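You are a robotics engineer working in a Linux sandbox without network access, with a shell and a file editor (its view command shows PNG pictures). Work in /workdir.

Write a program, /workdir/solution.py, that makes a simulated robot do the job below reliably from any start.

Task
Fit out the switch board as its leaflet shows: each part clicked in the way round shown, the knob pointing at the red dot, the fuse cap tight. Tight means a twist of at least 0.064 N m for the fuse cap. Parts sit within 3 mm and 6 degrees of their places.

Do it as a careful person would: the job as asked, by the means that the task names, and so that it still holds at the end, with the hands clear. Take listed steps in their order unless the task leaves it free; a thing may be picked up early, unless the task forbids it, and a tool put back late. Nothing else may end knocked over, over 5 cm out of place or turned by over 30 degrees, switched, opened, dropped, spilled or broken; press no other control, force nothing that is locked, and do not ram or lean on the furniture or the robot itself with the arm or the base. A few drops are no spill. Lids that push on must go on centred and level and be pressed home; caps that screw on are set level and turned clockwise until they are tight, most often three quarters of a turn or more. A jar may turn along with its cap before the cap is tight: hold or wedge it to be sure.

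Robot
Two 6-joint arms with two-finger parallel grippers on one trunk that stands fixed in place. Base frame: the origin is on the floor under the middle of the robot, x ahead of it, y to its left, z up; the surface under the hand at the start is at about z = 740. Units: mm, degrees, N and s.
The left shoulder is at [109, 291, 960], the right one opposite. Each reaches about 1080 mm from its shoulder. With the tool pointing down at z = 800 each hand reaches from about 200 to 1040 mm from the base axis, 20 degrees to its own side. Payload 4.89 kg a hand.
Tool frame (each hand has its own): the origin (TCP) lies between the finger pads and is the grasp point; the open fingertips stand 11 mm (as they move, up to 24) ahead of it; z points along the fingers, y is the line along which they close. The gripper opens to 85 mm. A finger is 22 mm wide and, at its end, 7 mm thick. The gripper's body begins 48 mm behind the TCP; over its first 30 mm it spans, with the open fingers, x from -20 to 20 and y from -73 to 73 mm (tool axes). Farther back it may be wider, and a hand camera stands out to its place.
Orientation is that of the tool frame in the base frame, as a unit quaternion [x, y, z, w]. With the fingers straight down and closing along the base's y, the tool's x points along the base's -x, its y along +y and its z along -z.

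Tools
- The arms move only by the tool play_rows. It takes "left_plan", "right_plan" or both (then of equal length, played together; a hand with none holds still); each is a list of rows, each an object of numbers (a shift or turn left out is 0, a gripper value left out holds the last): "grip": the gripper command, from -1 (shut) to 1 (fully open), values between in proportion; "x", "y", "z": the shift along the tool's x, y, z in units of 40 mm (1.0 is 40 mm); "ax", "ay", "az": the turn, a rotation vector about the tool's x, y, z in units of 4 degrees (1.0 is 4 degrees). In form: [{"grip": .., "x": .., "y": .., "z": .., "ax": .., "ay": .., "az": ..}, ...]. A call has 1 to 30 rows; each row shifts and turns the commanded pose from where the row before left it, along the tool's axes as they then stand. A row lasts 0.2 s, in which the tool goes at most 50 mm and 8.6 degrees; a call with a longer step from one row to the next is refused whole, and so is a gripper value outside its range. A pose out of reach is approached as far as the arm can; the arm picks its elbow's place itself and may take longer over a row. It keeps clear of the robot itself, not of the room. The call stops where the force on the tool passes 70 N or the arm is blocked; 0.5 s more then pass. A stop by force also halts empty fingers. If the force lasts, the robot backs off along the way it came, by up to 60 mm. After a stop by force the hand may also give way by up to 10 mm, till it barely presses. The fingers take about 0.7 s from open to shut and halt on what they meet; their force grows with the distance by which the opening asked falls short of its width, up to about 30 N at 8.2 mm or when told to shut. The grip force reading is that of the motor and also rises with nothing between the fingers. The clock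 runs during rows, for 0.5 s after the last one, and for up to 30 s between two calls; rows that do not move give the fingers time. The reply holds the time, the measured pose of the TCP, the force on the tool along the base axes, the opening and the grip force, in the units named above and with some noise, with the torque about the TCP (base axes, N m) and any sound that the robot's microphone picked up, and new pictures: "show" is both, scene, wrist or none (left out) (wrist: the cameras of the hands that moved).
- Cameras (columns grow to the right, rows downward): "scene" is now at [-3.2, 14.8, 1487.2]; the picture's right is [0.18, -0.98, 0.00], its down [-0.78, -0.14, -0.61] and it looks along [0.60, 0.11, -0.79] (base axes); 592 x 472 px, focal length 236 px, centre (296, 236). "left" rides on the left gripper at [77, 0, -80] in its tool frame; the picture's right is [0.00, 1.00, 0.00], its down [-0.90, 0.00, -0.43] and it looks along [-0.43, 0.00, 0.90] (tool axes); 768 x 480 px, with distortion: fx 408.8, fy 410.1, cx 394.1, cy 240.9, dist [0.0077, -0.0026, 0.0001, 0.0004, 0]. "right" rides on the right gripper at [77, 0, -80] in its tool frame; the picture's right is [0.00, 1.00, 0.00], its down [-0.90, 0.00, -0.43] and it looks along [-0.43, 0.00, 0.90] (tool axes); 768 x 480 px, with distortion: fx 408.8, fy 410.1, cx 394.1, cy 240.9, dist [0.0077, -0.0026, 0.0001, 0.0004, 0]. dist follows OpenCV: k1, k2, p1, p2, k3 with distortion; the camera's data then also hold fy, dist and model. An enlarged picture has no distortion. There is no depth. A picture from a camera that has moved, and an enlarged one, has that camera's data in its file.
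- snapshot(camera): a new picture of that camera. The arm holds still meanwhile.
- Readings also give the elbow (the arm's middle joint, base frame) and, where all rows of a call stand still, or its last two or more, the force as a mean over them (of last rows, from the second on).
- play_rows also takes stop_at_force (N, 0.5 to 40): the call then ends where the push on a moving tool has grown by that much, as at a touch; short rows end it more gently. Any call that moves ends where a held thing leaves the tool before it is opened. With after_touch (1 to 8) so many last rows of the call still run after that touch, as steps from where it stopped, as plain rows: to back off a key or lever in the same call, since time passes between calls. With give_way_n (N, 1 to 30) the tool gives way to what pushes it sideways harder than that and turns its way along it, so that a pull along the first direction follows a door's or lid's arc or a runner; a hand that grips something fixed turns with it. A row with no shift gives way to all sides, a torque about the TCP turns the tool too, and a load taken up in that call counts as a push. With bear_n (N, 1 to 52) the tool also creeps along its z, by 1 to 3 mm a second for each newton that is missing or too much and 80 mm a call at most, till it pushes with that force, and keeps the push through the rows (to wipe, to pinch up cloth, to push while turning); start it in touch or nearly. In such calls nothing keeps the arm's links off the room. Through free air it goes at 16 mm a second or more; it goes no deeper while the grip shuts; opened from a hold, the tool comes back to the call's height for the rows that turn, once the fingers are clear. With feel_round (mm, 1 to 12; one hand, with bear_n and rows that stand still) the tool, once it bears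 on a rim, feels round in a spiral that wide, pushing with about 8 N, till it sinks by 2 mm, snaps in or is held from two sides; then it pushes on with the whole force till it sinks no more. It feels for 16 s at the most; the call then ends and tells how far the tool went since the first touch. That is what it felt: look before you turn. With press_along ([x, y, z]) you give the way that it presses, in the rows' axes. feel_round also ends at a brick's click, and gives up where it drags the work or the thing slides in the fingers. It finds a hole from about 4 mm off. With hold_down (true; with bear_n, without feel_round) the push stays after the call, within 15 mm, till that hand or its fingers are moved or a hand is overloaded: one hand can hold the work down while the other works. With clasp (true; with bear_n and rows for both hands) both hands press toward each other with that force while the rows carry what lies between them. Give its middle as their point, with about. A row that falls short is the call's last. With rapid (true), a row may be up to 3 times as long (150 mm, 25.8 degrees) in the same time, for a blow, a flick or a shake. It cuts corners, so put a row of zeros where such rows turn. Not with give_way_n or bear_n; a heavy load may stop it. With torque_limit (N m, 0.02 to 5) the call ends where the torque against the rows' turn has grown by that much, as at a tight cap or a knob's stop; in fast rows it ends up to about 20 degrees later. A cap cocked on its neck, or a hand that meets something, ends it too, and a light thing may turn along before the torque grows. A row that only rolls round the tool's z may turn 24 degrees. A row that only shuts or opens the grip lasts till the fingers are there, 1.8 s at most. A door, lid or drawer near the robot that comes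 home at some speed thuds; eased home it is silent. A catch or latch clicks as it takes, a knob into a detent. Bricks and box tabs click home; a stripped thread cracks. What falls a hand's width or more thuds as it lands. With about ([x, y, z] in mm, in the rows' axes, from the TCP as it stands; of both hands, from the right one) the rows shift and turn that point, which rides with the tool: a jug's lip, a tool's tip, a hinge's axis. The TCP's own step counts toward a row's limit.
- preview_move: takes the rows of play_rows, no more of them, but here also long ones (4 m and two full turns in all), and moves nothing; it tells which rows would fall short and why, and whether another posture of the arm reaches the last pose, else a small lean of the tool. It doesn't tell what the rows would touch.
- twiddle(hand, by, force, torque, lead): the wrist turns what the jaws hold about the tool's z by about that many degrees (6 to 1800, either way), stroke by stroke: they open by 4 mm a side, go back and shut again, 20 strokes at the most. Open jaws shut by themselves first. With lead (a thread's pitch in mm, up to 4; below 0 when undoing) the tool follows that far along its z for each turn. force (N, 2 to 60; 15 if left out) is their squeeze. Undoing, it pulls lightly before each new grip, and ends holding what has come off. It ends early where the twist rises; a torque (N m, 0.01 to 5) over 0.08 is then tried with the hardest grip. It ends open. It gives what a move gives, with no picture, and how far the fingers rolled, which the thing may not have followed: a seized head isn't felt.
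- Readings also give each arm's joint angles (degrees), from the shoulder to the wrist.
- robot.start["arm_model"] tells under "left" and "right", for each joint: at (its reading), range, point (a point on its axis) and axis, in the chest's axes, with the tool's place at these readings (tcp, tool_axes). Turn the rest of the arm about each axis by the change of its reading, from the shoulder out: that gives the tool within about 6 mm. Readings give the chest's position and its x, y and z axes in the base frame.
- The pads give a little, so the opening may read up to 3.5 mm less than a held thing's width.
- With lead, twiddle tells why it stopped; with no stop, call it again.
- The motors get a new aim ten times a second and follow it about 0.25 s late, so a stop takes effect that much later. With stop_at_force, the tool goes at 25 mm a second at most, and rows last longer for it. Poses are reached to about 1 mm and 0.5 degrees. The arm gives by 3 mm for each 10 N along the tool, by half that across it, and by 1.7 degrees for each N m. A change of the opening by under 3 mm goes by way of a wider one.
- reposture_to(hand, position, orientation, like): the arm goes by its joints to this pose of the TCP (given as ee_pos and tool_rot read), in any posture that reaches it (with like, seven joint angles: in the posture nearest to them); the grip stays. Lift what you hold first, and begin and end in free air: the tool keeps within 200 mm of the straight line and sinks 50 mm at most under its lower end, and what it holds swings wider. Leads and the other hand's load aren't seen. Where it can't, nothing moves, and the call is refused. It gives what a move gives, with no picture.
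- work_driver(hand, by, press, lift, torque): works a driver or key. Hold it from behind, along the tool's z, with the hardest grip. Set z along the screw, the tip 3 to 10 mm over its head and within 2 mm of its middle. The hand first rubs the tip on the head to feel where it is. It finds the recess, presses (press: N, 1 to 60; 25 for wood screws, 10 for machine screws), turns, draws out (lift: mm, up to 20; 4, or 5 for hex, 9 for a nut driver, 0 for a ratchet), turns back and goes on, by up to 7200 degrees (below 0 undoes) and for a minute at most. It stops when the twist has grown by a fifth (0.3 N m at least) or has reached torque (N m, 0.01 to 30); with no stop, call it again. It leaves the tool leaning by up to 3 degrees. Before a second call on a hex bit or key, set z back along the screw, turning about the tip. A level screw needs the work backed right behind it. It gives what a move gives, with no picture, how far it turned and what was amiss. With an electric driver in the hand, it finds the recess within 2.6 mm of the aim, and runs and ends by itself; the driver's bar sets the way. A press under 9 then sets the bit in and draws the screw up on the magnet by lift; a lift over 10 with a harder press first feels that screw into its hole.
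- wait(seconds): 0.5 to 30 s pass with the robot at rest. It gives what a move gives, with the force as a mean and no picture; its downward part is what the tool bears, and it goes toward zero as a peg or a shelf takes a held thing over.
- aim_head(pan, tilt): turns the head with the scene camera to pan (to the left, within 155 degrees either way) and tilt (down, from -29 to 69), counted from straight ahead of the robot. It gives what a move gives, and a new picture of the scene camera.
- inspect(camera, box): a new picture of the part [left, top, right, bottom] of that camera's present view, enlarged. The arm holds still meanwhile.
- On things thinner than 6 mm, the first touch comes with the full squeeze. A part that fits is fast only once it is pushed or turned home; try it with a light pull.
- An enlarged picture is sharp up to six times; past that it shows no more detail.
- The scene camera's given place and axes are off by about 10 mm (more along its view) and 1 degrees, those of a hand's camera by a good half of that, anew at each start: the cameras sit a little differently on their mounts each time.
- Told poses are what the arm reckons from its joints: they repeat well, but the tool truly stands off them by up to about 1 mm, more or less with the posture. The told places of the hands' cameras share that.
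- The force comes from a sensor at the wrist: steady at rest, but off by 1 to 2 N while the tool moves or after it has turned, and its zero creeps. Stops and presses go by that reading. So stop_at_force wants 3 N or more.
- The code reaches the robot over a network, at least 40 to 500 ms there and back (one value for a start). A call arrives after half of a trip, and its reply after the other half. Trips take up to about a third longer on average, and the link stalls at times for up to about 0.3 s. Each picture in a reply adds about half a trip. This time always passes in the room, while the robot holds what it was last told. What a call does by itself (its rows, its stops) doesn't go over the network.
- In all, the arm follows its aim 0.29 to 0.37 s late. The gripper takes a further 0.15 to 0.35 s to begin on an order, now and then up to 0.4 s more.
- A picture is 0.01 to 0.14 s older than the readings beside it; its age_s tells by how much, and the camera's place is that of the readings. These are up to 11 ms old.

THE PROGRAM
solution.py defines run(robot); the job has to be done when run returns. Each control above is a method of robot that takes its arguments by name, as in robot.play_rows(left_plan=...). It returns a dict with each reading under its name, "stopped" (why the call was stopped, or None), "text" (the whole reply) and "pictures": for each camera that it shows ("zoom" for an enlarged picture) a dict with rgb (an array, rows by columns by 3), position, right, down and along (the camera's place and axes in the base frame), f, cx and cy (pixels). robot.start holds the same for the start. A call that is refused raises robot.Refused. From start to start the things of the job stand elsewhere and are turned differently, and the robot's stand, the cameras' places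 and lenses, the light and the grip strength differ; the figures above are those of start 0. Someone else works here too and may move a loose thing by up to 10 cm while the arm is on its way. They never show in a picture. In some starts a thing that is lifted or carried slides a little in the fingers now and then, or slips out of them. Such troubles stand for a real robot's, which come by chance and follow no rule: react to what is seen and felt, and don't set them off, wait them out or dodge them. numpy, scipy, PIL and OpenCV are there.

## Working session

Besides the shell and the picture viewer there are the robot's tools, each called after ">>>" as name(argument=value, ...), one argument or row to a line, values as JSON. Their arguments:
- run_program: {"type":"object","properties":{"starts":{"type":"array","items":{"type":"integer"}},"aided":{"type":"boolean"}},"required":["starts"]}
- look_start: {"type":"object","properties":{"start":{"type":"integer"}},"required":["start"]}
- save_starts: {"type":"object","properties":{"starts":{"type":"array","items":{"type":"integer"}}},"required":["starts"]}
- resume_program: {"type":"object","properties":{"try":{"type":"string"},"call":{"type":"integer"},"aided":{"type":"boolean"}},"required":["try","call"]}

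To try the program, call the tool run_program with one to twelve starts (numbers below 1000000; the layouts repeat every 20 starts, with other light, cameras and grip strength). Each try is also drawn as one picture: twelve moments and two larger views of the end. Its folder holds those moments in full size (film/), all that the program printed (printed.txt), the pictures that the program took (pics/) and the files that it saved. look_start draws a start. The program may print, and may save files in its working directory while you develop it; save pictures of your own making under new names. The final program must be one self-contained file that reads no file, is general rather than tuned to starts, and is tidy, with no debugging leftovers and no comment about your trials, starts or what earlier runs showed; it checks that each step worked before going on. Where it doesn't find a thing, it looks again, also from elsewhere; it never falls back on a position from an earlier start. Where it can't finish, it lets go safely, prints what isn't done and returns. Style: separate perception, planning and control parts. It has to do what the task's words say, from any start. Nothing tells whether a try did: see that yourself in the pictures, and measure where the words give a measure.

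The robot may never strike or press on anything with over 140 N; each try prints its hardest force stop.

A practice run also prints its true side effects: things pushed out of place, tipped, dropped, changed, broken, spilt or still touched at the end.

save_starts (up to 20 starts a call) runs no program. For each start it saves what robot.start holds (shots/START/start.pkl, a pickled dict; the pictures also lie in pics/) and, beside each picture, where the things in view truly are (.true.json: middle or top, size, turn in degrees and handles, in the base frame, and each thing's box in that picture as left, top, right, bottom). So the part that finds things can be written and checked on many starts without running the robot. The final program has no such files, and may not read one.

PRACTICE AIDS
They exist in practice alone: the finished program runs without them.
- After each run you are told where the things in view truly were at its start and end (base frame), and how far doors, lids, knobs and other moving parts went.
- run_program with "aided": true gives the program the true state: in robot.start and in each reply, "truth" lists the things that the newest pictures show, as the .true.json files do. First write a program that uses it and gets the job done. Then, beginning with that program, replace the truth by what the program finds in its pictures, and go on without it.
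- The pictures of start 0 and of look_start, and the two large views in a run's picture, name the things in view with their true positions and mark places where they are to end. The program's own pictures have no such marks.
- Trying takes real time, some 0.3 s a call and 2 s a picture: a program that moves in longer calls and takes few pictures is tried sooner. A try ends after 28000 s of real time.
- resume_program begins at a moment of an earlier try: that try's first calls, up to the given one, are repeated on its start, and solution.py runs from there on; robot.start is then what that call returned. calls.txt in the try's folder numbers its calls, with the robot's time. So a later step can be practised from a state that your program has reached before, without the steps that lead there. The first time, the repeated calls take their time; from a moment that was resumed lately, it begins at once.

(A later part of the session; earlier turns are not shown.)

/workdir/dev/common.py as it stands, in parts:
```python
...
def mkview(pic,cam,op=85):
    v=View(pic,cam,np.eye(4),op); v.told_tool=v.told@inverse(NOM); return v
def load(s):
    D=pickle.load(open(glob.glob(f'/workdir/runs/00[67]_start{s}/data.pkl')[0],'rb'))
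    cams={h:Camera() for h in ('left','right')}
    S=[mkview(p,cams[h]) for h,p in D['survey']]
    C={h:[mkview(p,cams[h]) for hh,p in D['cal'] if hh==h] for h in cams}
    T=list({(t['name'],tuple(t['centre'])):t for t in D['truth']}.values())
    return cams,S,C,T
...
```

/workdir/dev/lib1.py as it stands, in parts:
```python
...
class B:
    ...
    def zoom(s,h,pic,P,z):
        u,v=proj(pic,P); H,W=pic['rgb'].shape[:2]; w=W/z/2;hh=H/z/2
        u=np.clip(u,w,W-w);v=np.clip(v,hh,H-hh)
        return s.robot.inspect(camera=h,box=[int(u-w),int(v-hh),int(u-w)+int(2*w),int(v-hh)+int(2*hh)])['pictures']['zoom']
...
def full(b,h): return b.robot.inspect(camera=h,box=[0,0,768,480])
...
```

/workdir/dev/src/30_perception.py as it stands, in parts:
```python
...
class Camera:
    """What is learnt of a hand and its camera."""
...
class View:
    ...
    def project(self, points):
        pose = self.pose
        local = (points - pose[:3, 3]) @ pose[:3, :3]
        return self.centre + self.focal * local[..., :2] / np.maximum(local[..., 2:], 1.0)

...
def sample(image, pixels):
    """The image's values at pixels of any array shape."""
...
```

```bash
cd /workdir && cat dev/src/30_perception.py | sed -n 400,780p
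```

```text
def leant(shape, pose, views):
    """A level pose, tipped about its top whichever way brings the most edges under it."""
    top = np.r_[carry(pose, shape.middle)[:2], carry(pose, shape.corners)[:, 2].max()]
    coarse = max(1, shape.radius / 60)
    steps, reaches = coarse * lattice(x=(8, 2), y=(8, 2), z=(12, 3)), coarse * np.array([4, 4, 3, 2, 1.5, 1])
    starts = [motion(np.r_[0, 0, 0, angle * axis], top) @ pose
              for axis in pose[:3, :3].T if abs(axis[2]) < 0.7 for angle in (25, -25)]
    poses = [fit(shape, scan(shape, start, views, steps, 1.5 * coarse), views, ASKEW, reaches)
             for start in (pose, *starts)]
    return max(poses, key=lambda pose: support(shape, pose, views, coarse / 2))


def find_large(kind, plan, floor, freedom=FLAT, others=()):
    """The likeliest place, apart from others, of the board, the plate or a tray; or None."""
    def fitted(pose, reaches):
        return judged(kind, fit(shape, pose, views_of(pose), freedom, reaches), views_of(pose), 2)

    def views_of(pose):
        return best_views(plan.views, carry(pose, shape.middle), 4, but=shape) or plan.views

    shape = kind.shape
    places = [pose for _, pose in plan.places(shape, resting(shape), floor, 180, 0.05)
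              if all(np.linalg.norm(pose[:3, 3] - other.middle) > 150 for other in others)][:5]
    if freedom is ASKEW:
        places = [leant(shape, pose, views_of(pose)) for pose in places]
    rough = best(fitted(pose @ frame(yaw=turn), (9, 6, 4, 2.5, 1.5))
                 for pose in places for turn in ((0,) if 180 in kind.turns else (0, 180)))
    if not rough:
        return None
    slid = scan(shape, rough.pose, views_of(rough.pose), lattice(x=(36, 2), y=(36, 2)), 1.5)
    return best([rough, fitted(slid, (4, 2.5, 1.5))])


def find_leaflet(views):
    """The leaflet, which faces the robot from the back of the table."""
    def fitted(pose):
        pose = fit(shape, pose, views, FLAT, (8, 5, 3))
        return Thing(LEAFLET, pose, support(shape, pose, views, 2))

    shape, steps = LEAFLET.shape, lattice(x=(70, 7), y=(140, 7), rz=(8, 2))
    rough = best(fitted(scan(shape, frame((x, 0, TABLE), -90), views, steps, 5)) for x in (870, 1000, 1130))
    return best(fitted(rough.pose @ shift(x=count * PICTURE_PITCH)) for count in range(-3, 4))


def track(thing, views, freedom=FLAT):
    """A large thing drawn onto the views from near its place, scored by its edges."""
    shape = thing.kind.shape
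    scanned = scan(shape, thing.pose, views[:1], lattice(x=(12, 1.5), y=(12, 1.5), rz=(3, 1.5)), 1.5)
    poses = [fit(shape, thing.pose, views, freedom, (1, 0.6, 0.5)),
             fit(shape, scanned, views, freedom, (2, 1, 0.6, 0.5))]
    return best(Thing(thing.kind, pose, support(shape, pose, views), checked=True) for pose in poses)


def confirm_board(board, views):
    """The board as the views show it, or None if it has been moved, even by whole slots."""
    seen = track(board, views)
    rival = max(support(board.kind.shape, seen.pose @ shift(x=slots * SLOT_PITCH), views)
                for slots in (-2, -1, 1, 2))
    if seen.score < rival or apart(seen.pose, board.pose)[0] > 6:
        return None
    return seen if judged(board.kind, seen.pose, views[:1]).score > LIKELY else None


def resting(shape, pitch=0.0, roll=0.0):
    """The pose of a shape that lies, so turned, on the floor z = 0 over the origin."""
    pose = frame(pitch=pitch, roll=roll) @ shift(*-shape.middle)
    return shift(z=-carry(pose, shape.corners)[:, 2].min()) @ pose


def floor_under(point, fixtures):
    """The height of the topmost fixture at a place."""
    heights = TABLE + np.arange(80)
    column = np.c_[np.tile(point[:2], (len(heights), 1)), heights - 0.5]
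    return max([TABLE, *(z for thing in fixtures for z in heights[thing.distance(column) < 0])])


@dataclass(eq=False)
class Family:
    """Small parts of one outline, and the ways they lie as (pitch, roll, period of yaw)."""
    outline: Shape
    kinds: tuple
    turns: tuple
    ways: tuple


FAMILIES = [
    Family(module("", 2).shape, WIDE, (0, 90, 180, 270), ((0, 0, 90), (85, 0, 360), (180, 0, 90))),
    Family(BLANK.shape, NARROW, (0, 180), ((0, 0, 180), (86.4, 0, 360), (0, 83, 360), (180, 0, 180))),
    Family(CAP.shape, (CAP,), (0,), ((0, 0, 0), (90, 0, 360), (180, 0, 0))),
    Family(Shape(KNOB.shape.solids, KNOB.shape.marks[::2]), (KNOB,), tuple(range(0, 360, 10)),
           ((0, 0, 0), (180, 0, 0), (90, 0, 360))),
    Family(FUSE.shape, (FUSE,), (0,), ((90, 0, 180), (0, 0, 0))),
]
FAMILY = {kind: family for family in FAMILIES for kind in family.kinds}


def identify(family, pose, views, freedom=FLAT):
    """Which of a family lies about at a pose, and just how; None if there is no such outline."""
    turns = (16 if FUSE in family.kinds else 4, 4)
    pose = scan(family.outline, pose, views, lattice(x=(7, 1), y=(7, 1), rz=turns), 0.8)
    pose = fit(family.outline, pose, views, freedom, (1.5, 1))
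    if support(family.outline, pose, views) < 0.35:
        return None
    options = [(kind, pose @ frame(yaw=turn)) for kind in family.kinds for turn in family.turns
               if turn == 0 or turn not in kind.turns]
    options.sort(key=lambda option: 0.3 * discord(option[0].shape, option[1], views)
                 - likeness(option[0].shape, option[1], views))
    return best(judged(kind, fit(kind.shape, pose, views, freedom, (1.5, 0.8, 0.5)), views)
                for kind, pose in options[:3])


def alike(a, b):
    """Whether two things are of one kind and lie the same way round."""
    return a.kind is b.kind and any(apart(a.pose @ frame(yaw=turn), b.pose)[1] < 20 for turn in a.kind.turns)


def may_be(thing, kind):
    """Whether a small part is of a kind, or may prove to be once it is stood up."""
    return thing.kind is kind or (thing.tilt > 20 and FAMILY[thing.kind] is FAMILY[kind])


def recognise(part, view):
    """A part as one close view shows it, checked if that bears out what was known; None if it is gone."""
    if part.kind is PLATE:
        seen = track(part, [view], PROPPED)
        return seen if seen.score > SURE else None
    seen = identify(FAMILY[part.kind], part.pose, [view])
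    if not seen or seen.score < (LIKELY / 2 if part.checked and part.tilt > 20 else LIKELY):
        return None
    if part.checked and not alike(seen, part):      # several close views outweigh one
        return Thing(part.kind, shift(*(seen.pose - part.pose)[:3, 3]) @ part.pose, part.score, True)
    seen.checked = part.checked or (alike(seen, part) and seen.score > PLAUSIBLE)
    return seen


def find_in_seat(step, board, views):
    """A step's part if it stands in its seat, however high; or None."""
    family, half = FAMILY.get(step.kind), step.mouth / 2
    outline = family.outline if family else step.kind.shape
    pose = scan(outline, board.pose @ step.seat @ shift(z=half), views, lattice(z=(half + 1, 1)), 0.8)
    part = identify(family, pose, views, PROPPED) if family else track(Thing(step.kind, pose), views, PROPPED)
    off = part and np.linalg.norm((part.pose - pose)[:2, 3])
    return part if part and part.score > (PLAUSIBLE if family else SURE) and off < 3.5 else None


def find_in_hand(load, view):
    """A held thing, given and returned in the tool frame, as it may have slid between the pads."""
    shape, axes = load.kind.shape, view.tool @ shift(z=14)
    pose = scan(shape, view.tool @ load.pose, [view], lattice(z=(12, 0.5)), 0.6)
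    pose = fit(shape, pose, [view], (0.3, 0.3, 3, 0.5, 2, 0.5), (1.5, 0.8, 0.5), axes)
    if load.kind is KNOB:
        spun = max((pose @ frame(yaw=spin) for spin in range(-30, 31, 3)),
                   key=lambda spun: likeness(shape, spun, [view]))
        pose = fit(shape, spun, [view], (0.1, 0.1, 0.1, 0.1, 0.1, 4), (0.8, 0.5))
    return Thing(load.kind, inverse(view.tool) @ pose, support(shape, pose, [view]))


def overlap(a, b):
    return min(a.distance(b.middle), b.distance(a.middle)) < 3 or np.linalg.norm(a.middle - b.middle) < 14


def sunk_in(thing, fixtures):
    """Whether a thing would lie within a fixture, as no real one can."""
    points = carry(thing.pose, thing.kind.shape.spots)
    return any(fixture.distance(points).min() < -3.5 for fixture in fixtures)


def distinct(things):
    """The things, best first, without those that overlap a better one."""
    kept = []
    for thing in sorted(things, key=lambda thing: -thing.score):
        if not any(overlap(thing, other) for other in kept):
            kept.append(thing)
    return kept


def candidates(plan, family, way, floor, fixtures, found):
    """Poses, likeliest first, where one more part may lie a given way on a floor; with their views."""
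    pitch, roll, period = way
    for _, pose in plan.places(family.outline, resting(family.outline, pitch, roll), floor, period, 0.12):
        middle = carry(pose, family.outline.middle)
        rise = floor_under(middle, fixtures) - floor
        if abs(rise) <= 5 and not any(thing.score > SURE and thing.distance(middle) < 9 for thing in found):
            yield shift(z=rise) @ pose, best_views(plan.views, middle + 10 * UP)


def find_parts(plan, wanted, fixtures, floors, least):
    """Small parts on the table and the trays, and the first that is wanted on higher floors too.

    Ever rarer ways to lie are tried while any are missing.
    """
    def missing(family):
        return (sum(kind in family.kinds for kind in wanted)
                - sum(thing.kind in family.kinds and thing.score > SURE for thing in found))

    found, first = [], FAMILY.get(wanted[0])
    for rank, family, floor in itertools.product(range(4), FAMILIES, floors):
        if missing(family) > 0 and rank < len(family.ways) and (floor <= LOW_FLOOR or family is first):
            places = candidates(plan, family, family.ways[rank], floor, fixtures, found)
            for pose, views in itertools.islice(places, 4 + 2 * missing(family)):
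                thing = identify(family, pose, views)
                if thing and thing.score > least and not sunk_in(thing, fixtures):
                    found[:] = distinct([*found, thing])
    if first and not any(thing.score > SURE and may_be(thing, wanted[0]) for thing in found):
        return distinct(filter(None, [*found, find_askew(plan, first, fixtures, floors, found)]))
    return found


def find_askew(plan, family, fixtures, floors, found):
    """One more part, which leans on something or is stuck in a slot; or None."""
    things = [identify(family, leant(family.outline, pose, views), views, ASKEW)
              for way, floor in itertools.product(family.ways, floors)
              for pose, views in itertools.islice(candidates(plan, family, way, floor, fixtures, found), 2)]
    part = best(thing for thing in things if thing and thing.middle[2] > TABLE
                and all(fixture.distance(thing.middle + 4 * UP) > 0 for fixture in fixtures))
    if part:
        part.score -= 0.15      # so free a fit flatters
    return part if part and part.score > SURE else None


def bare_places(plan):
    """The points of a coarse plan that have the table's hue all round."""
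    points = plan.points(TABLE)
    flat = points.reshape(-1, 3)
    seen = np.array([view.sees(flat) for view in plan.views])
    hues = np.array([tint(view.colours(flat))[:, 1:] for view in plan.views])
    odd = np.linalg.norm(hues - np.median(hues[seen], axis=0), axis=2) > 0.45
    bare = (seen & ~odd).sum(0) > 2 * (seen & odd).sum(0)
    return points[ndimage.binary_erosion(bare.reshape(points.shape[:2]), np.ones((5, 5)))]


def find_panel(plan):
    """About where the bare panel stands, or None; it needs no calibrated camera."""
    kind, shape, found = board_after(0), board_after(0).shape, []
    for (_, pose), turn in itertools.product(plan.places(shape, resting(shape), TABLE, 180, 0.05)[:4], (0, 180)):
        views = [max(plan.views, key=lambda view: view.sees(carry(pose, shape.points), but=shape).mean())]
        pose = scan(shape, pose @ frame(yaw=turn), views, lattice(x=(24, 3), y=(24, 3), rz=(4, 2)), 3)
        found.append(judged(kind, fit(shape, pose, views, (20, 20, 15, 2, 2, 20), (6, 4, 2.5, 1.5)), views, 2))
    panel = best(found)
    if panel and panel.score > SURE:
        return Thing(kind, frame((*panel.middle[:2], TABLE), bearing(panel.pose[:3, 0])))
    return None


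def sight_panel(view, panel, span):
    """Points of the bare panel's top and their pixels, found within a span of its place; or None."""
    shape = panel.kind.shape
    if view.sees(carry(panel.pose, shape.points), but=shape).mean() < 0.5:
        return None
    steps = lattice(x=(span, 2), y=(span, 2), z=(span - 4, 5), rz=(span / 8, 1.5))
    pose = fit(shape, scan(shape, panel.pose, [view], steps, 2), [view], (9, 9, 9, 2, 2, 3), (3, 2, 1, 0.6, 0.6))
    points = visible_outline(shape, pose, view)[0]
    points = points[carry(inverse(pose), points)[:, 2] > PANEL_HEIGHT - 1][::4]
    if len(points) < 30 or support(shape, pose, [view]) < 0.65:
        return None
    return view, carry(inverse(pose), points), view.project(points)


def solve_mount(camera, sightings, panel):
    """Sets a camera's mount so that its sightings agree; gives the panel and the misses in pixels."""
    def placed(x):
        return frame((*(panel.pose[:2, 3] + x[6:8]), TABLE), bearing(panel.pose[:3, 0]) + x[8])

    def misses(x):
        camera.mount = motion(x[:6])
        return [(view.project(carry(placed(x), points)) - pixels).ravel() / np.sqrt(len(points))
                for view, points, pixels in sightings]

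    x = least_squares(lambda x: np.concatenate([*misses(x), x[:3] / 16, x[3:6] / 2]), np.zeros(9)).x
    return Thing(panel.kind, placed(x)), [np.linalg.norm(miss) for miss in misses(x)]


def calibrate(camera, views, panel, span):
    """Sets a camera's mount and colour balance from its views of the bare panel.

    Gives the panel, or None where the views do not agree.
    """
    sightings = list(filter(None, (sight_panel(view, panel, span) for view in views)))
    while len(sightings) >= 3:
        placed, misses = solve_mount(camera, sightings, panel)
        if max(misses) < 3:
            bar = carry(placed.pose, [(along, 0, PANEL_HEIGHT) for along in range(-60, 61, 10)])
            grey = np.median(np.vstack([sample(view.image, view.project(bar[view.sees(bar + UP)]))
                                        for view, _, _ in sightings]), axis=0)
            camera.balance = grey.mean() / grey
            return best(judged(panel.kind, placed.pose @ frame(yaw=turn), views, 1) for turn in (0, 180))
        del sightings[np.argmax(misses)]
    camera.mount = np.eye(4)
    return None


class Scene:
    """What is believed to stand where."""

    def __init__(self):
        self.board = self.leaflet = None
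        self.trays, self.parts, self.bare = [], [], []

    @property
    def area(self):
        """Two corners of the part of the table where things may lie."""
        x, y = self.leaflet.pose[:2, 3]
        return np.array([x - 660, y - 650]), np.array([x + 100, y + 650])

    @property
    def fixtures(self):
        plates = [part for part in self.parts if part.kind is PLATE]
        return [thing for thing in (self.board, self.leaflet, *self.trays, *plates) if thing]

    def obstacles(self, but=None, least=LIKELY):
        room = [Thing(TABLE_TOP, shift(z=TABLE))]
        if self.leaflet:
            room += [self.leaflet, Thing(WALL, shift(*self.leaflet.pose[:3, 3]))]
        parts = [part for part in self.parts if part is not but and (part.score > least or part.kind is PLATE)]
        return [thing for thing in (*room, self.board, *self.trays, *parts) if thing]

    def parts_near(self, point, distance):
        """The small parts within a distance of a place, nearest first."""
        def way(part):
            return np.linalg.norm(part.middle[:2] - point[:2])

        return sorted((part for part in self.parts if part.kind is not PLATE and way(part) < distance), key=way)

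    def confirm_board(self, views):
        """Whether the views show the board where it was."""
        for view in views:
            view.covers = []
        near = best_views(views, self.board.middle)
        board = confirm_board(self.board, near) if near else None
        self.board = board or self.board
        return bool(board)

    def find_board(self, views):
        """Looks for the board all over the table, unless it is where it was."""
        if views and not self.confirm_board(views):
            board = find_large(self.board.kind, Plan(views, *self.area, 4), TABLE)
            if board and board.score > PLAUSIBLE:
                self.board = board

    def find_plate(self, views, floors=(TABLE + 16,)):
        for view in views:
            view.covers = [self.leaflet]
        plan = Plan(views, *self.area, 3)
        plate = best(find_large(PLATE, plan, floor, PROPPED, [self.board] if floor < TABLE + PANEL_HEIGHT else [])
                     for floor in floors)
        if not plate or plate.score < SURE:     # it may lean on the board
            plate = best([plate, find_large(PLATE, Plan(views, *self.area, 7), TABLE + 38, ASKEW)])
        if plate and plate.score > LIKELY:
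            self.parts = [part for part in self.parts if part.kind is not PLATE] + [plate]

    def find_trays(self, views):
        for view in views:
            view.covers = [thing for thing in self.fixtures if thing not in self.trays]
        plan, plates = Plan(views, *self.area, 3), [part for part in self.parts if part.kind is PLATE]
        first = find_large(MODULE_TRAY, plan, TABLE, others=[self.board, *plates])
        second = first and find_large(PLATE_TRAY, plan, TABLE, others=[self.board, first])
        self.trays = [tray for tray in (first, second) if tray and tray.score > LIKELY]
        self.bare = bare_places(Plan(views, *self.area, 20))

    def find_parts(self, views, wanted, low, high, floors=(LOW_FLOOR,), least=LIKELY):
        """Replaces the small parts between two corners by those that the views show; gives these."""
        low, high = np.maximum(low, self.area[0]), np.minimum(high, self.area[1])
        for view in views:
            view.covers = self.fixtures
        sought = [kind for kind in wanted if kind is not FUSE or kind is wanted[0]]
        found = find_parts(Plan(views, low - 30, high + 30, 1.5), sought, self.fixtures, floors, least)
        if FUSE in wanted and not any(thing.kind is FUSE for thing in found):
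            found += [Thing(FUSE, tray.pose @ FUSE_STAND, SURE) for tray in self.trays if tray.kind is PLATE_TRAY]

        def within(thing):
            return thing.kind is not PLATE and (low <= thing.middle[:2]).all() and (thing.middle[:2] <= high).all()

        found = list(filter(within, found))
        self.parts = found + [part for part in self.parts if not within(part) and (
            part.kind is PLATE or not any(overlap(part, thing) for thing in found))]
        return found
```

```bash
cd /workdir && cat dev/replay.py; cat dev/t51.py; cat dev/drops.py; head -30 runs/037_start103/calls.txt | cut -c1-200; wc -l runs/037_start103/calls.txt; ls runs/037_start103/pics | wc -l
```

```text
exec(open('/workdir/dev/common.py').read())
def replay(run):
    """views of a plain run, with cameras calibrated anew, and the scene at the start"""
    F=sorted(glob.glob(f'/workdir/runs/{run}/pics/*zoom.json')); cams={1:Camera(),-1:Camera()}
    def V(f,side):
        j=json.load(open(f)); j['rgb']=cv2.imread(f[:-4]+'png')[:,:,::-1]; v=mkview(j,cams[side]); v.n=int(f.split('/')[-1][:3]); return v
    def get(n,side): return V(f'/workdir/runs/{run}/pics/{n:03d}_zoom.json',side)
    f=f'/tmp/replay_{run}.pkl'; sc=Scene()
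    if not os.path.exists(f):
        views=[V(f,s) for f,s in zip(F,[-1]*5+[1]*11+[-1]*6)]
        sc.leaflet=find_leaflet(views[:10]); sc.board=find_panel(Plan(views[:10],*sc.area,4))
        for s in (1,-1):
            own=[v for v in views if v.camera is cams[s]]
            sc.board=calibrate(cams[s],own,calibrate(cams[s],own,sc.board,24),8)
        sc.leaflet=find_leaflet(views); sc.find_plate(views); sc.find_trays(views)
        pickle.dump(({s:c.__dict__ for s,c in cams.items()},sc.leaflet.pose,sc.board.pose,[t.pose for t in sc.trays],sc.bare),open(f,'wb'))
    cd,lp,bp,tp,sc.bare=pickle.load(open(f,'rb'))
    for s in cams: cams[s].__dict__.update(cd[s])
    sc.leaflet=Thing(LEAFLET,lp); sc.board=Thing(board_after(0),bp); sc.trays=[Thing(k,p) for k,p in zip((MODULE_TRAY,PLATE_TRAY),tp)]
    return sc,get
def D(t): return t and f'<{t.kind.name} {t.middle.round()} t{t.tilt:.0f} s{t.score:.2f}>'
exec(open('/workdir/dev/replay.py').read())
sc,get=replay('037_start102'); sc.board=Thing(board_after(13),sc.board.pose); print([D(t) for t in sc.fixtures])
P=np.array((565,-333,758.)); fam=FAMILY[KNOB]
for R,Lf in (((361,363,365,367,369),(372,374,376,378,380)),((407,409,411,413,415),(418,420,422,424,426)),((447,449,451,453,455),(458,461,463,465,467))):
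    views=[get(n,-1) for n in R]+[get(n,1) for n in Lf]
    for v in views: v.covers=sc.fixtures
    plan=Plan(views,sc.area[0]-30,sc.area[1]+30,1.5)
    for way in fam.ways:
        pl=plan.places(fam.outline,resting(fam.outline,*way[:2]),LOW_FLOOR,way[2],0.12)
        print(way,len(pl),[(i,round(m,2),carry(p,fam.outline.middle).round().tolist()) for i,(m,p) in enumerate(pl) if np.linalg.norm(carry(p,fam.outline.middle)[:2]-P[:2])<14],[round(m,2) for m,p in pl[:8]])
        for i,(p,vs) in enumerate(candidates(plan,fam,way,LOW_FLOOR,sc.fixtures,[])):
            near=np.linalg.norm(carry(p,fam.outline.middle)[:2]-P[:2])<14
            if near or i<6:
                t=identify(fam,p,vs); print('   ',i,near,carry(p,fam.outline.middle).round(),D(t),t and [round(f(KNOB.shape,t.pose,vs),2) for f in (support,discord,likeness,clutter)])
    t0=time.process_time(); print([D(t) for t in sc.find_parts(views,[KNOB],*sc.area,(LOW_FLOOR,*BOARD_FLOORS))],time.process_time()-t0)


# ---- fault injection for practice: lets each part go once while it is carried
_D={'done':set(),'rng':None}
_play=Arm.play
def _play2(s,rows,**o):
    job=_G['job']
    if _D['rng'] is None: _D['rng']=np.random.default_rng(int(s.first_view.image.sum())%100000)
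    if s.load and not o and len(rows)>6 and job.done not in _D['done'] and job.done>=3 and not _D.get('off'):
        _D['done'].add(job.done); rng=_D['rng']
        k=int(rng.integers(0,len(rows)-3)) if rng.random()<0.75 else -int(rng.integers(0,2))
        rows=[{} for _ in range(-k)]+[dict(r) for r in rows]+[{} for _ in range(6)]; _log('DROP',k,len(rows)); k=max(k,0)
        rows[k]['grip']=grip_command(s.width+9); rows[k+2]['grip']=-1; rows=rows[:k+4]+[{},{},{}]
    return _play(s,rows,**o)
Arm.play=_play2
_persist=Job.persist
def _persist2(s,action,*a,attempts):
    try: _persist(s,action,*a,attempts=6)
    except Setback as e:
        if not a: raise
        _log('SETBACK GAVE UP',e); raise
Job.persist=_persist2
_locate=Job.locate
def _locate2(s,kind):
    if _D.get('lost')==s.done: raise Setback('still lost')
    try: return _locate(s,kind)
    except Setback as e:
        if 'to be found' in str(e): _D['lost']=s.done
        raise
Job.locate=_locate2
_recover=Job.recover
Job.recover=lambda s,e: None if _D.get('lost')==s.done else _recover(s,e)
1 2.5 s play_rows
2 4.2 s play_rows
3 4.3 s inspect
4 6.3 s play_rows
5 6.4 s inspect
6 7.9 s play_rows
7 8.0 s inspect
8 10.0 s play_rows
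9 10.1 s inspect
10 11.9 s play_rows
11 12.0 s inspect
12 15.1 s play_rows
13 17.6 s play_rows
14 17.7 s inspect
15 19.7 s play_rows
16 19.8 s inspect
17 21.5 s play_rows
18 21.6 s inspect
19 23.6 s play_rows
20 23.7 s inspect
21 25.6 s play_rows
22 25.7 s inspect
23 32.0 s play_rows
24 32.1 s inspect
25 35.7 s play_rows
26 35.8 s inspect
27 39.4 s play_rows
28 39.5 s inspect
29 41.6 s play_rows
30 41.7 s inspect
329 runs/037_start103/calls.txt
140
```

View /workdir/runs/037_start103/film.png

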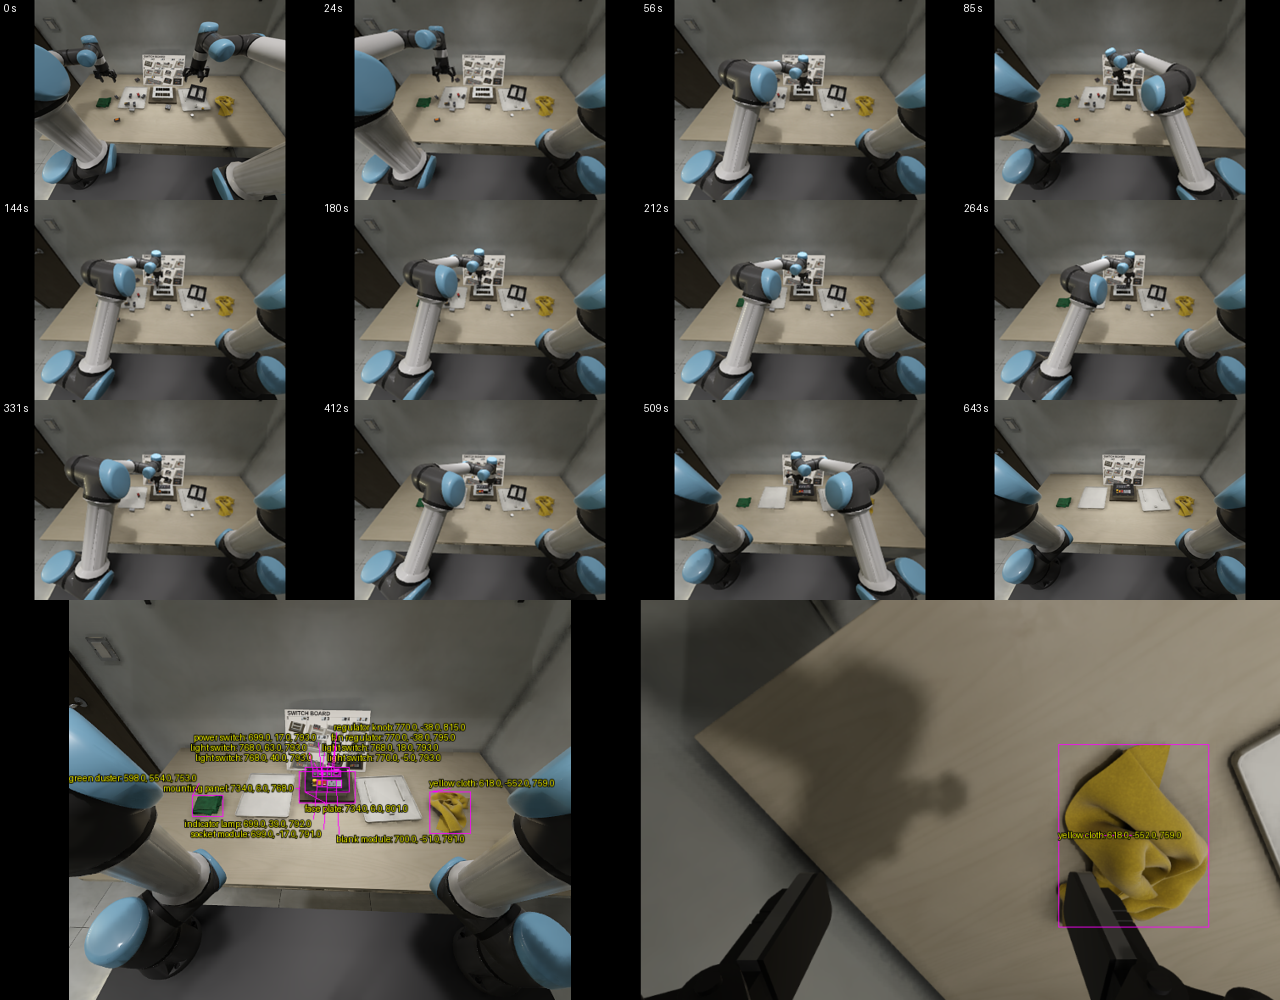

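```bash
cd /workdir && cat dev/common.py; sed -n 23,62p runs/037_start103/calls.txt | tr '\n' ';'; ls runs/037_start103/film; cat > dev/t52.py <<'E'
exec(open('/workdir/dev/common.py').read())
import glob
run='037_start103'
F=sorted(glob.glob(f'/workdir/runs/{run}/pics/*zoom.json'))
L=[]
for f in F[:32]:
    j=json.load(open(f)); j['rgb']=cv2.imread(f[:-4]+'png')[:,:,::-1]; v=mkview(j,Camera())
    g=np.mgrid[880:600:-1.5,150:-150:-1.5].transpose(1,2,0); P=np.dstack([g,np.full(g.shape[:2],790.)])
    im=np.uint8(sample(v.image,v.project(P)))[:,:,::-1].copy()
    cv2.drawMarker(im,(int((150-6)/1.5),int((880-734)/1.5)),(0,0,255)); cv2.putText(im,f.split('/')[-1][:3],(2,14),0,.5,(255,0,255),2); L.append(im)
cv2.imwrite('dev/o.png',np.vstack([np.hstack(L[i:i+8]) for i in range(0,32,8)]))
E
python3 dev/t52.py
```

```text
import os
os.environ['OMP_NUM_THREADS']='1'; os.environ['OPENBLAS_NUM_THREADS']='1'
import glob,pickle,time,sys,json
for _f in sorted(glob.glob('/workdir/dev/src/*.py')): exec(compile(open(_f).read(),_f,'exec'))
cv2.setNumThreads(1)
np.set_printoptions(precision=2,suppress=True,linewidth=170)
NOM=np.eye(4); NOM[:3,:3]=Rotation.from_matrix(np.array([[0,1,0],[-.9027,0,-.4302],[-.4302,0,.9027]]).T).as_matrix(); NOM[:3,3]=[77,0,-80]
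def mkview(pic,cam,op=85):
    v=View(pic,cam,np.eye(4),op); v.told_tool=v.told@inverse(NOM); return v
def load(s):
    D=pickle.load(open(glob.glob(f'/workdir/runs/00[67]_start{s}/data.pkl')[0],'rb'))
    cams={h:Camera() for h in ('left','right')}
    S=[mkview(p,cams[h]) for h,p in D['survey']]
    C={h:[mkview(p,cams[h]) for hh,p in D['cal'] if hh==h] for h in cams}
    T=list({(t['name'],tuple(t['centre'])):t for t in D['truth']}.values())
    return cams,S,C,T
def draw(view,things,sc=1):
    im=cv2.resize(np.uint8(view.image.clip(0,255))[:,:,::-1],None,fx=sc,fy=sc,interpolation=cv2.INTER_CUBIC)
    for t in things:
        P,Tn,L=visible_outline(t.kind.shape,t.pose,view)
        for a,b in zip((view.project(P-Tn*L[:,None]*.25)+.5)*sc-.5,(view.project(P+Tn*L[:,None]*.25)+.5)*sc-.5):
            cv2.line(im,tuple(np.int32(a*16)),tuple(np.int32(b*16)),(255,0,255),1,cv2.LINE_AA,4)
    return im
def cmp(t,T):
    g=min((g for g in T if 'size' in g and (max(g['size'])>100)==(t.kind.shape.radius>60) and ('tray' in g['name'])==('tray' in t.kind.name)),key=lambda g:np.linalg.norm(t.middle-g['centre']))
    dy=min((wrap(bearing(t.pose[:3,0])-g['yaw']+k) for k in t.kind.turns),key=abs)
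    return g,t.middle-g['centre'],dy
KINDS={k.name:k for k in NARROW+WIDE+(CAP,KNOB,PLATE)}; KINDS['white fuse']=FUSE
def truth_thing(g):
    k=KINDS[g['name']]; return Thing(k,frame((*g['centre'][:2],g['foot_top_z'][0]),g['yaw']))
def prep(s):
    cams,S,C,T=load(s); f=f'/tmp/prep{s}.pkl'
    if not os.path.exists(f):
        panel=find_large(board_after(0),Plan(S,(300,-400),(1000,400),4),740)
        for h in cams: p=calibrate(cams[h],C[h],panel)
        L=[p,find_large(PLATE,Plan(S,(280,-650),(1100,650),3),756,PROPPED),find_leaflet(S[:4])]
        for v in S: v.covers=L[:3]
        plan=Plan(S,(280,-650),(1100,650),3)
        L+=[find_large(MODULE_TRAY,plan,740,others=L[:2])]; L+=[find_large(PLATE_TRAY,plan,740,others=[p,L[3]])]
        pickle.dump(({h:c.__dict__ for h,c in cams.items()},[t.pose for t in L]),open(f,'wb'))
    cd,ps=pickle.load(open(f,'rb'))
    for h in cams: cams[h].__dict__.update(cd[h])
    L=[Thing(k,p) for k,p in zip((board_after(0),PLATE,LEAFLET,MODULE_TRAY,PLATE_TRAY),ps)]
    for v in S: v.covers=L[:3]
    return S,L,T
def crop(v,P,things=(),r=40,out=200,txt=''):
    u=v.project(np.array(P,float)); k=out/2/(r*v.scale(np.array(P,float)))
    im=cv2.warpAffine(np.uint8(v.image.clip(0,255))[:,:,::-1],np.array([[k,0,out/2-k*u[0]],[0,k,out/2-k*u[1]]]),(out,out),flags=cv2.INTER_CUBIC)
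    for t in things:
        for a in (v.project(visible_outline(t.kind.shape,t.pose,v)[0])-u)*k+out/2: cv2.circle(im,tuple(np.int32(a*16)),10,(255,0,255),-1,cv2.LINE_AA,4)
    for i,l in enumerate(txt.split('\n')): cv2.putText(im,l,(2,12+13*i),0,.42,(255,0,0),1,cv2.LINE_AA)
    return im
def sheet(ims,cols,name='/workdir/dev/m.png'):
    ims=ims+[0*ims[0]]*(-len(ims)%cols); cv2.imwrite(name,np.vstack([np.hstack(ims[i:i+cols]) for i in range(0,len(ims),cols)]))
def rundir(r): return glob.glob(f'/workdir/runs/{r}')[0]
def getview(r,idx,cam=None):
    p,told,op,truth=pickle.load(open(f'{rundir(r)}/view_{idx:03d}.pkl','rb')); p=dict(p); p['rgb']=cv2.imdecode(p['rgb'],1)
    v=View(p,cam or Camera(),told,op); v.truth=truth; v.idx=idx; return v
def rec(r,n):
    class U(pickle.Unpickler):
        def persistent_load(s,o):
            if isinstance(o,str): return eval(o)
            if o[0]=='thing': return Thing(*o[1:])
            if o[0]=='camera': c=Camera(); c.__dict__.update(o[1]); return c
            if o[0]=='scene': c=Scene(); c.__dict__.update(o[1]); return c
            if o[0]=='view':
                c=Camera(); c.__dict__.update(o[2]); v=getview(r,o[1],c); v.covers=o[3]; return v
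    return U(open(glob.glob(f'{rundir(r)}/rec_{n:03d}_*')[0],'rb')).load()[0]
def recs(pattern,word,name=''):
    """(run, number, log line) of the recorded calls"""
    for d in sorted(glob.glob(f'/workdir/runs/{pattern}')):
        for l in (open(d+'/log.txt') if os.path.exists(d+'/log.txt') else []):
            m=re.search(word+r' #(\d+)',l)
            if m and re.search(name,l): yield d.split('/')[-1],int(m[1]),l
23 32.0 s play_rows;24 32.1 s inspect;25 35.7 s play_rows;26 35.8 s inspect;27 39.4 s play_rows;28 39.5 s inspect;29 41.6 s play_rows;30 41.7 s inspect;31 45.3 s play_rows;32 45.4 s inspect;33 49.0 s play_rows;34 49.1 s inspect;35 56.2 s play_rows;36 59.1 s play_rows;37 64.4 s play_rows;38 68.5 s play_rows;39 68.6 s inspect;40 72.2 s play_rows;41 72.3 s inspect;42 75.9 s play_rows;43 76.0 s inspect;44 77.9 s play_rows;45 78.0 s inspect;46 81.6 s play_rows;47 81.7 s inspect;48 85.3 s play_rows;49 85.4 s inspect;50 92.1 s play_rows;51 95.2 s play_rows;52 128.0 s play_rows;53 132.7 s play_rows;54 132.8 s inspect;55 134.1 s play_rows;56 136.2 s play_rows;57 138.3 s play_rows;58 139.8 s play_rows;59 142.3 s play_rows;60 142.4 s inspect;61 142.5 s inspect;62 143.8 s play_rows;00_0s.png
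01_24s.png
02_56s.png
03_85s.png
04_144s.png
05_180s.png
06_212s.png
07_264s.png
08_331s.png
09_412s.png
10_509s.png
11_643s.png
```

View /workdir/dev/o.png

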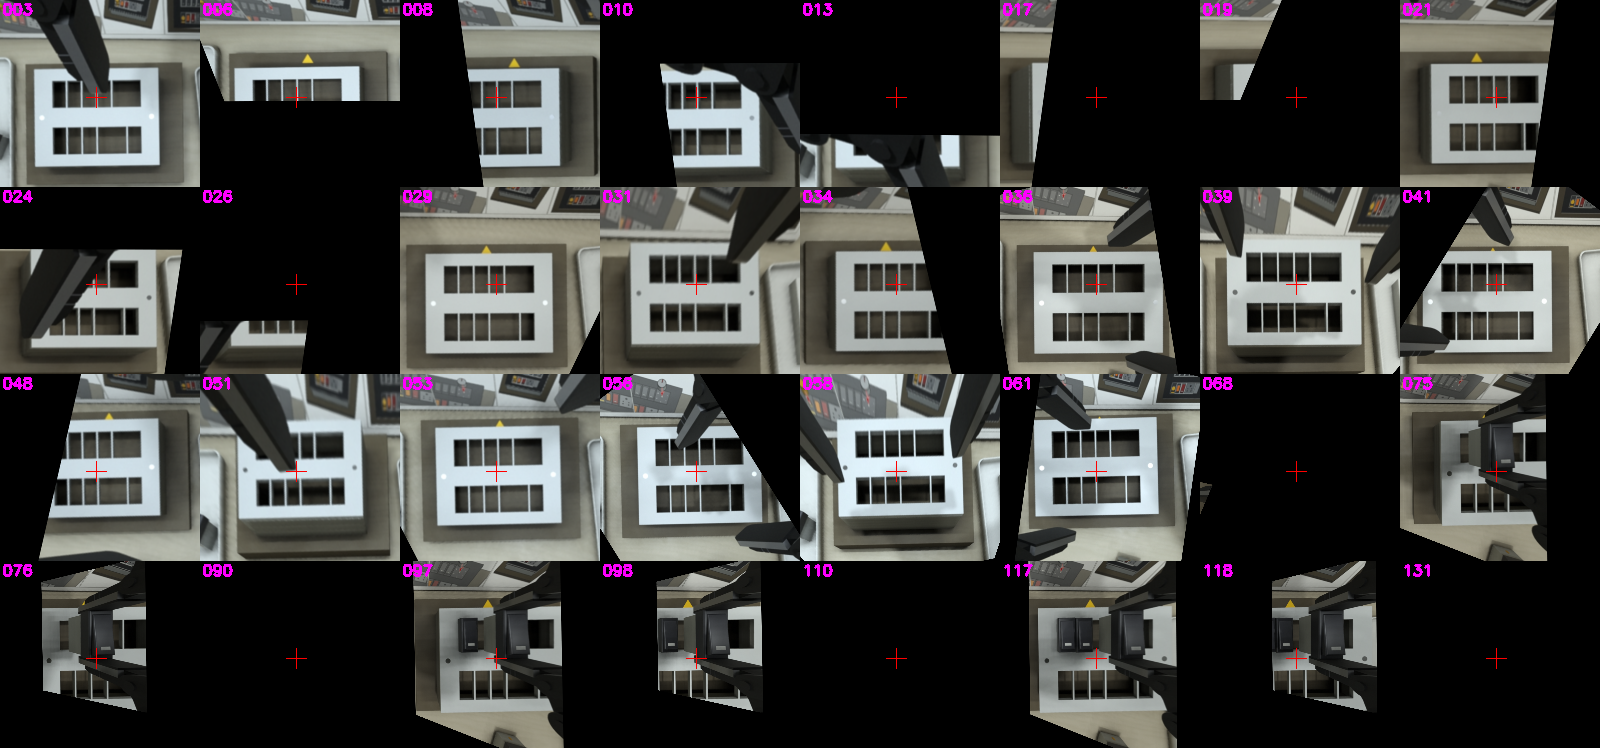

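```bash
cd /workdir && python3 - <<'E'
import cv2,numpy as np,glob
L=[]
for f in sorted(glob.glob('runs/037_start103/film/*'))[:5]+['runs/037_start103/film/11_643s.png']:
    im=cv2.imread(f); print(im.shape)
    c=cv2.resize(im[165:255,260:360],None,fx=5,fy=5,interpolation=cv2.INTER_CUBIC)
    for y in range(0,450,50): cv2.line(c,(0,y),(20,y),(0,0,255))
    cv2.line(c,(0,385),(500,385),(0,0,255))
    cv2.putText(c,f.split('/')[-1],(24,16),0,.6,(255,0,255),2); L.append(c)
cv2.imwrite('dev/o.png',np.vstack([np.hstack(L[:3]),np.hstack(L[3:])]))
E
```

```text
(400, 640, 3)
(400, 640, 3)
(400, 640, 3)
(400, 640, 3)
(400, 640, 3)
(400, 640, 3)
```

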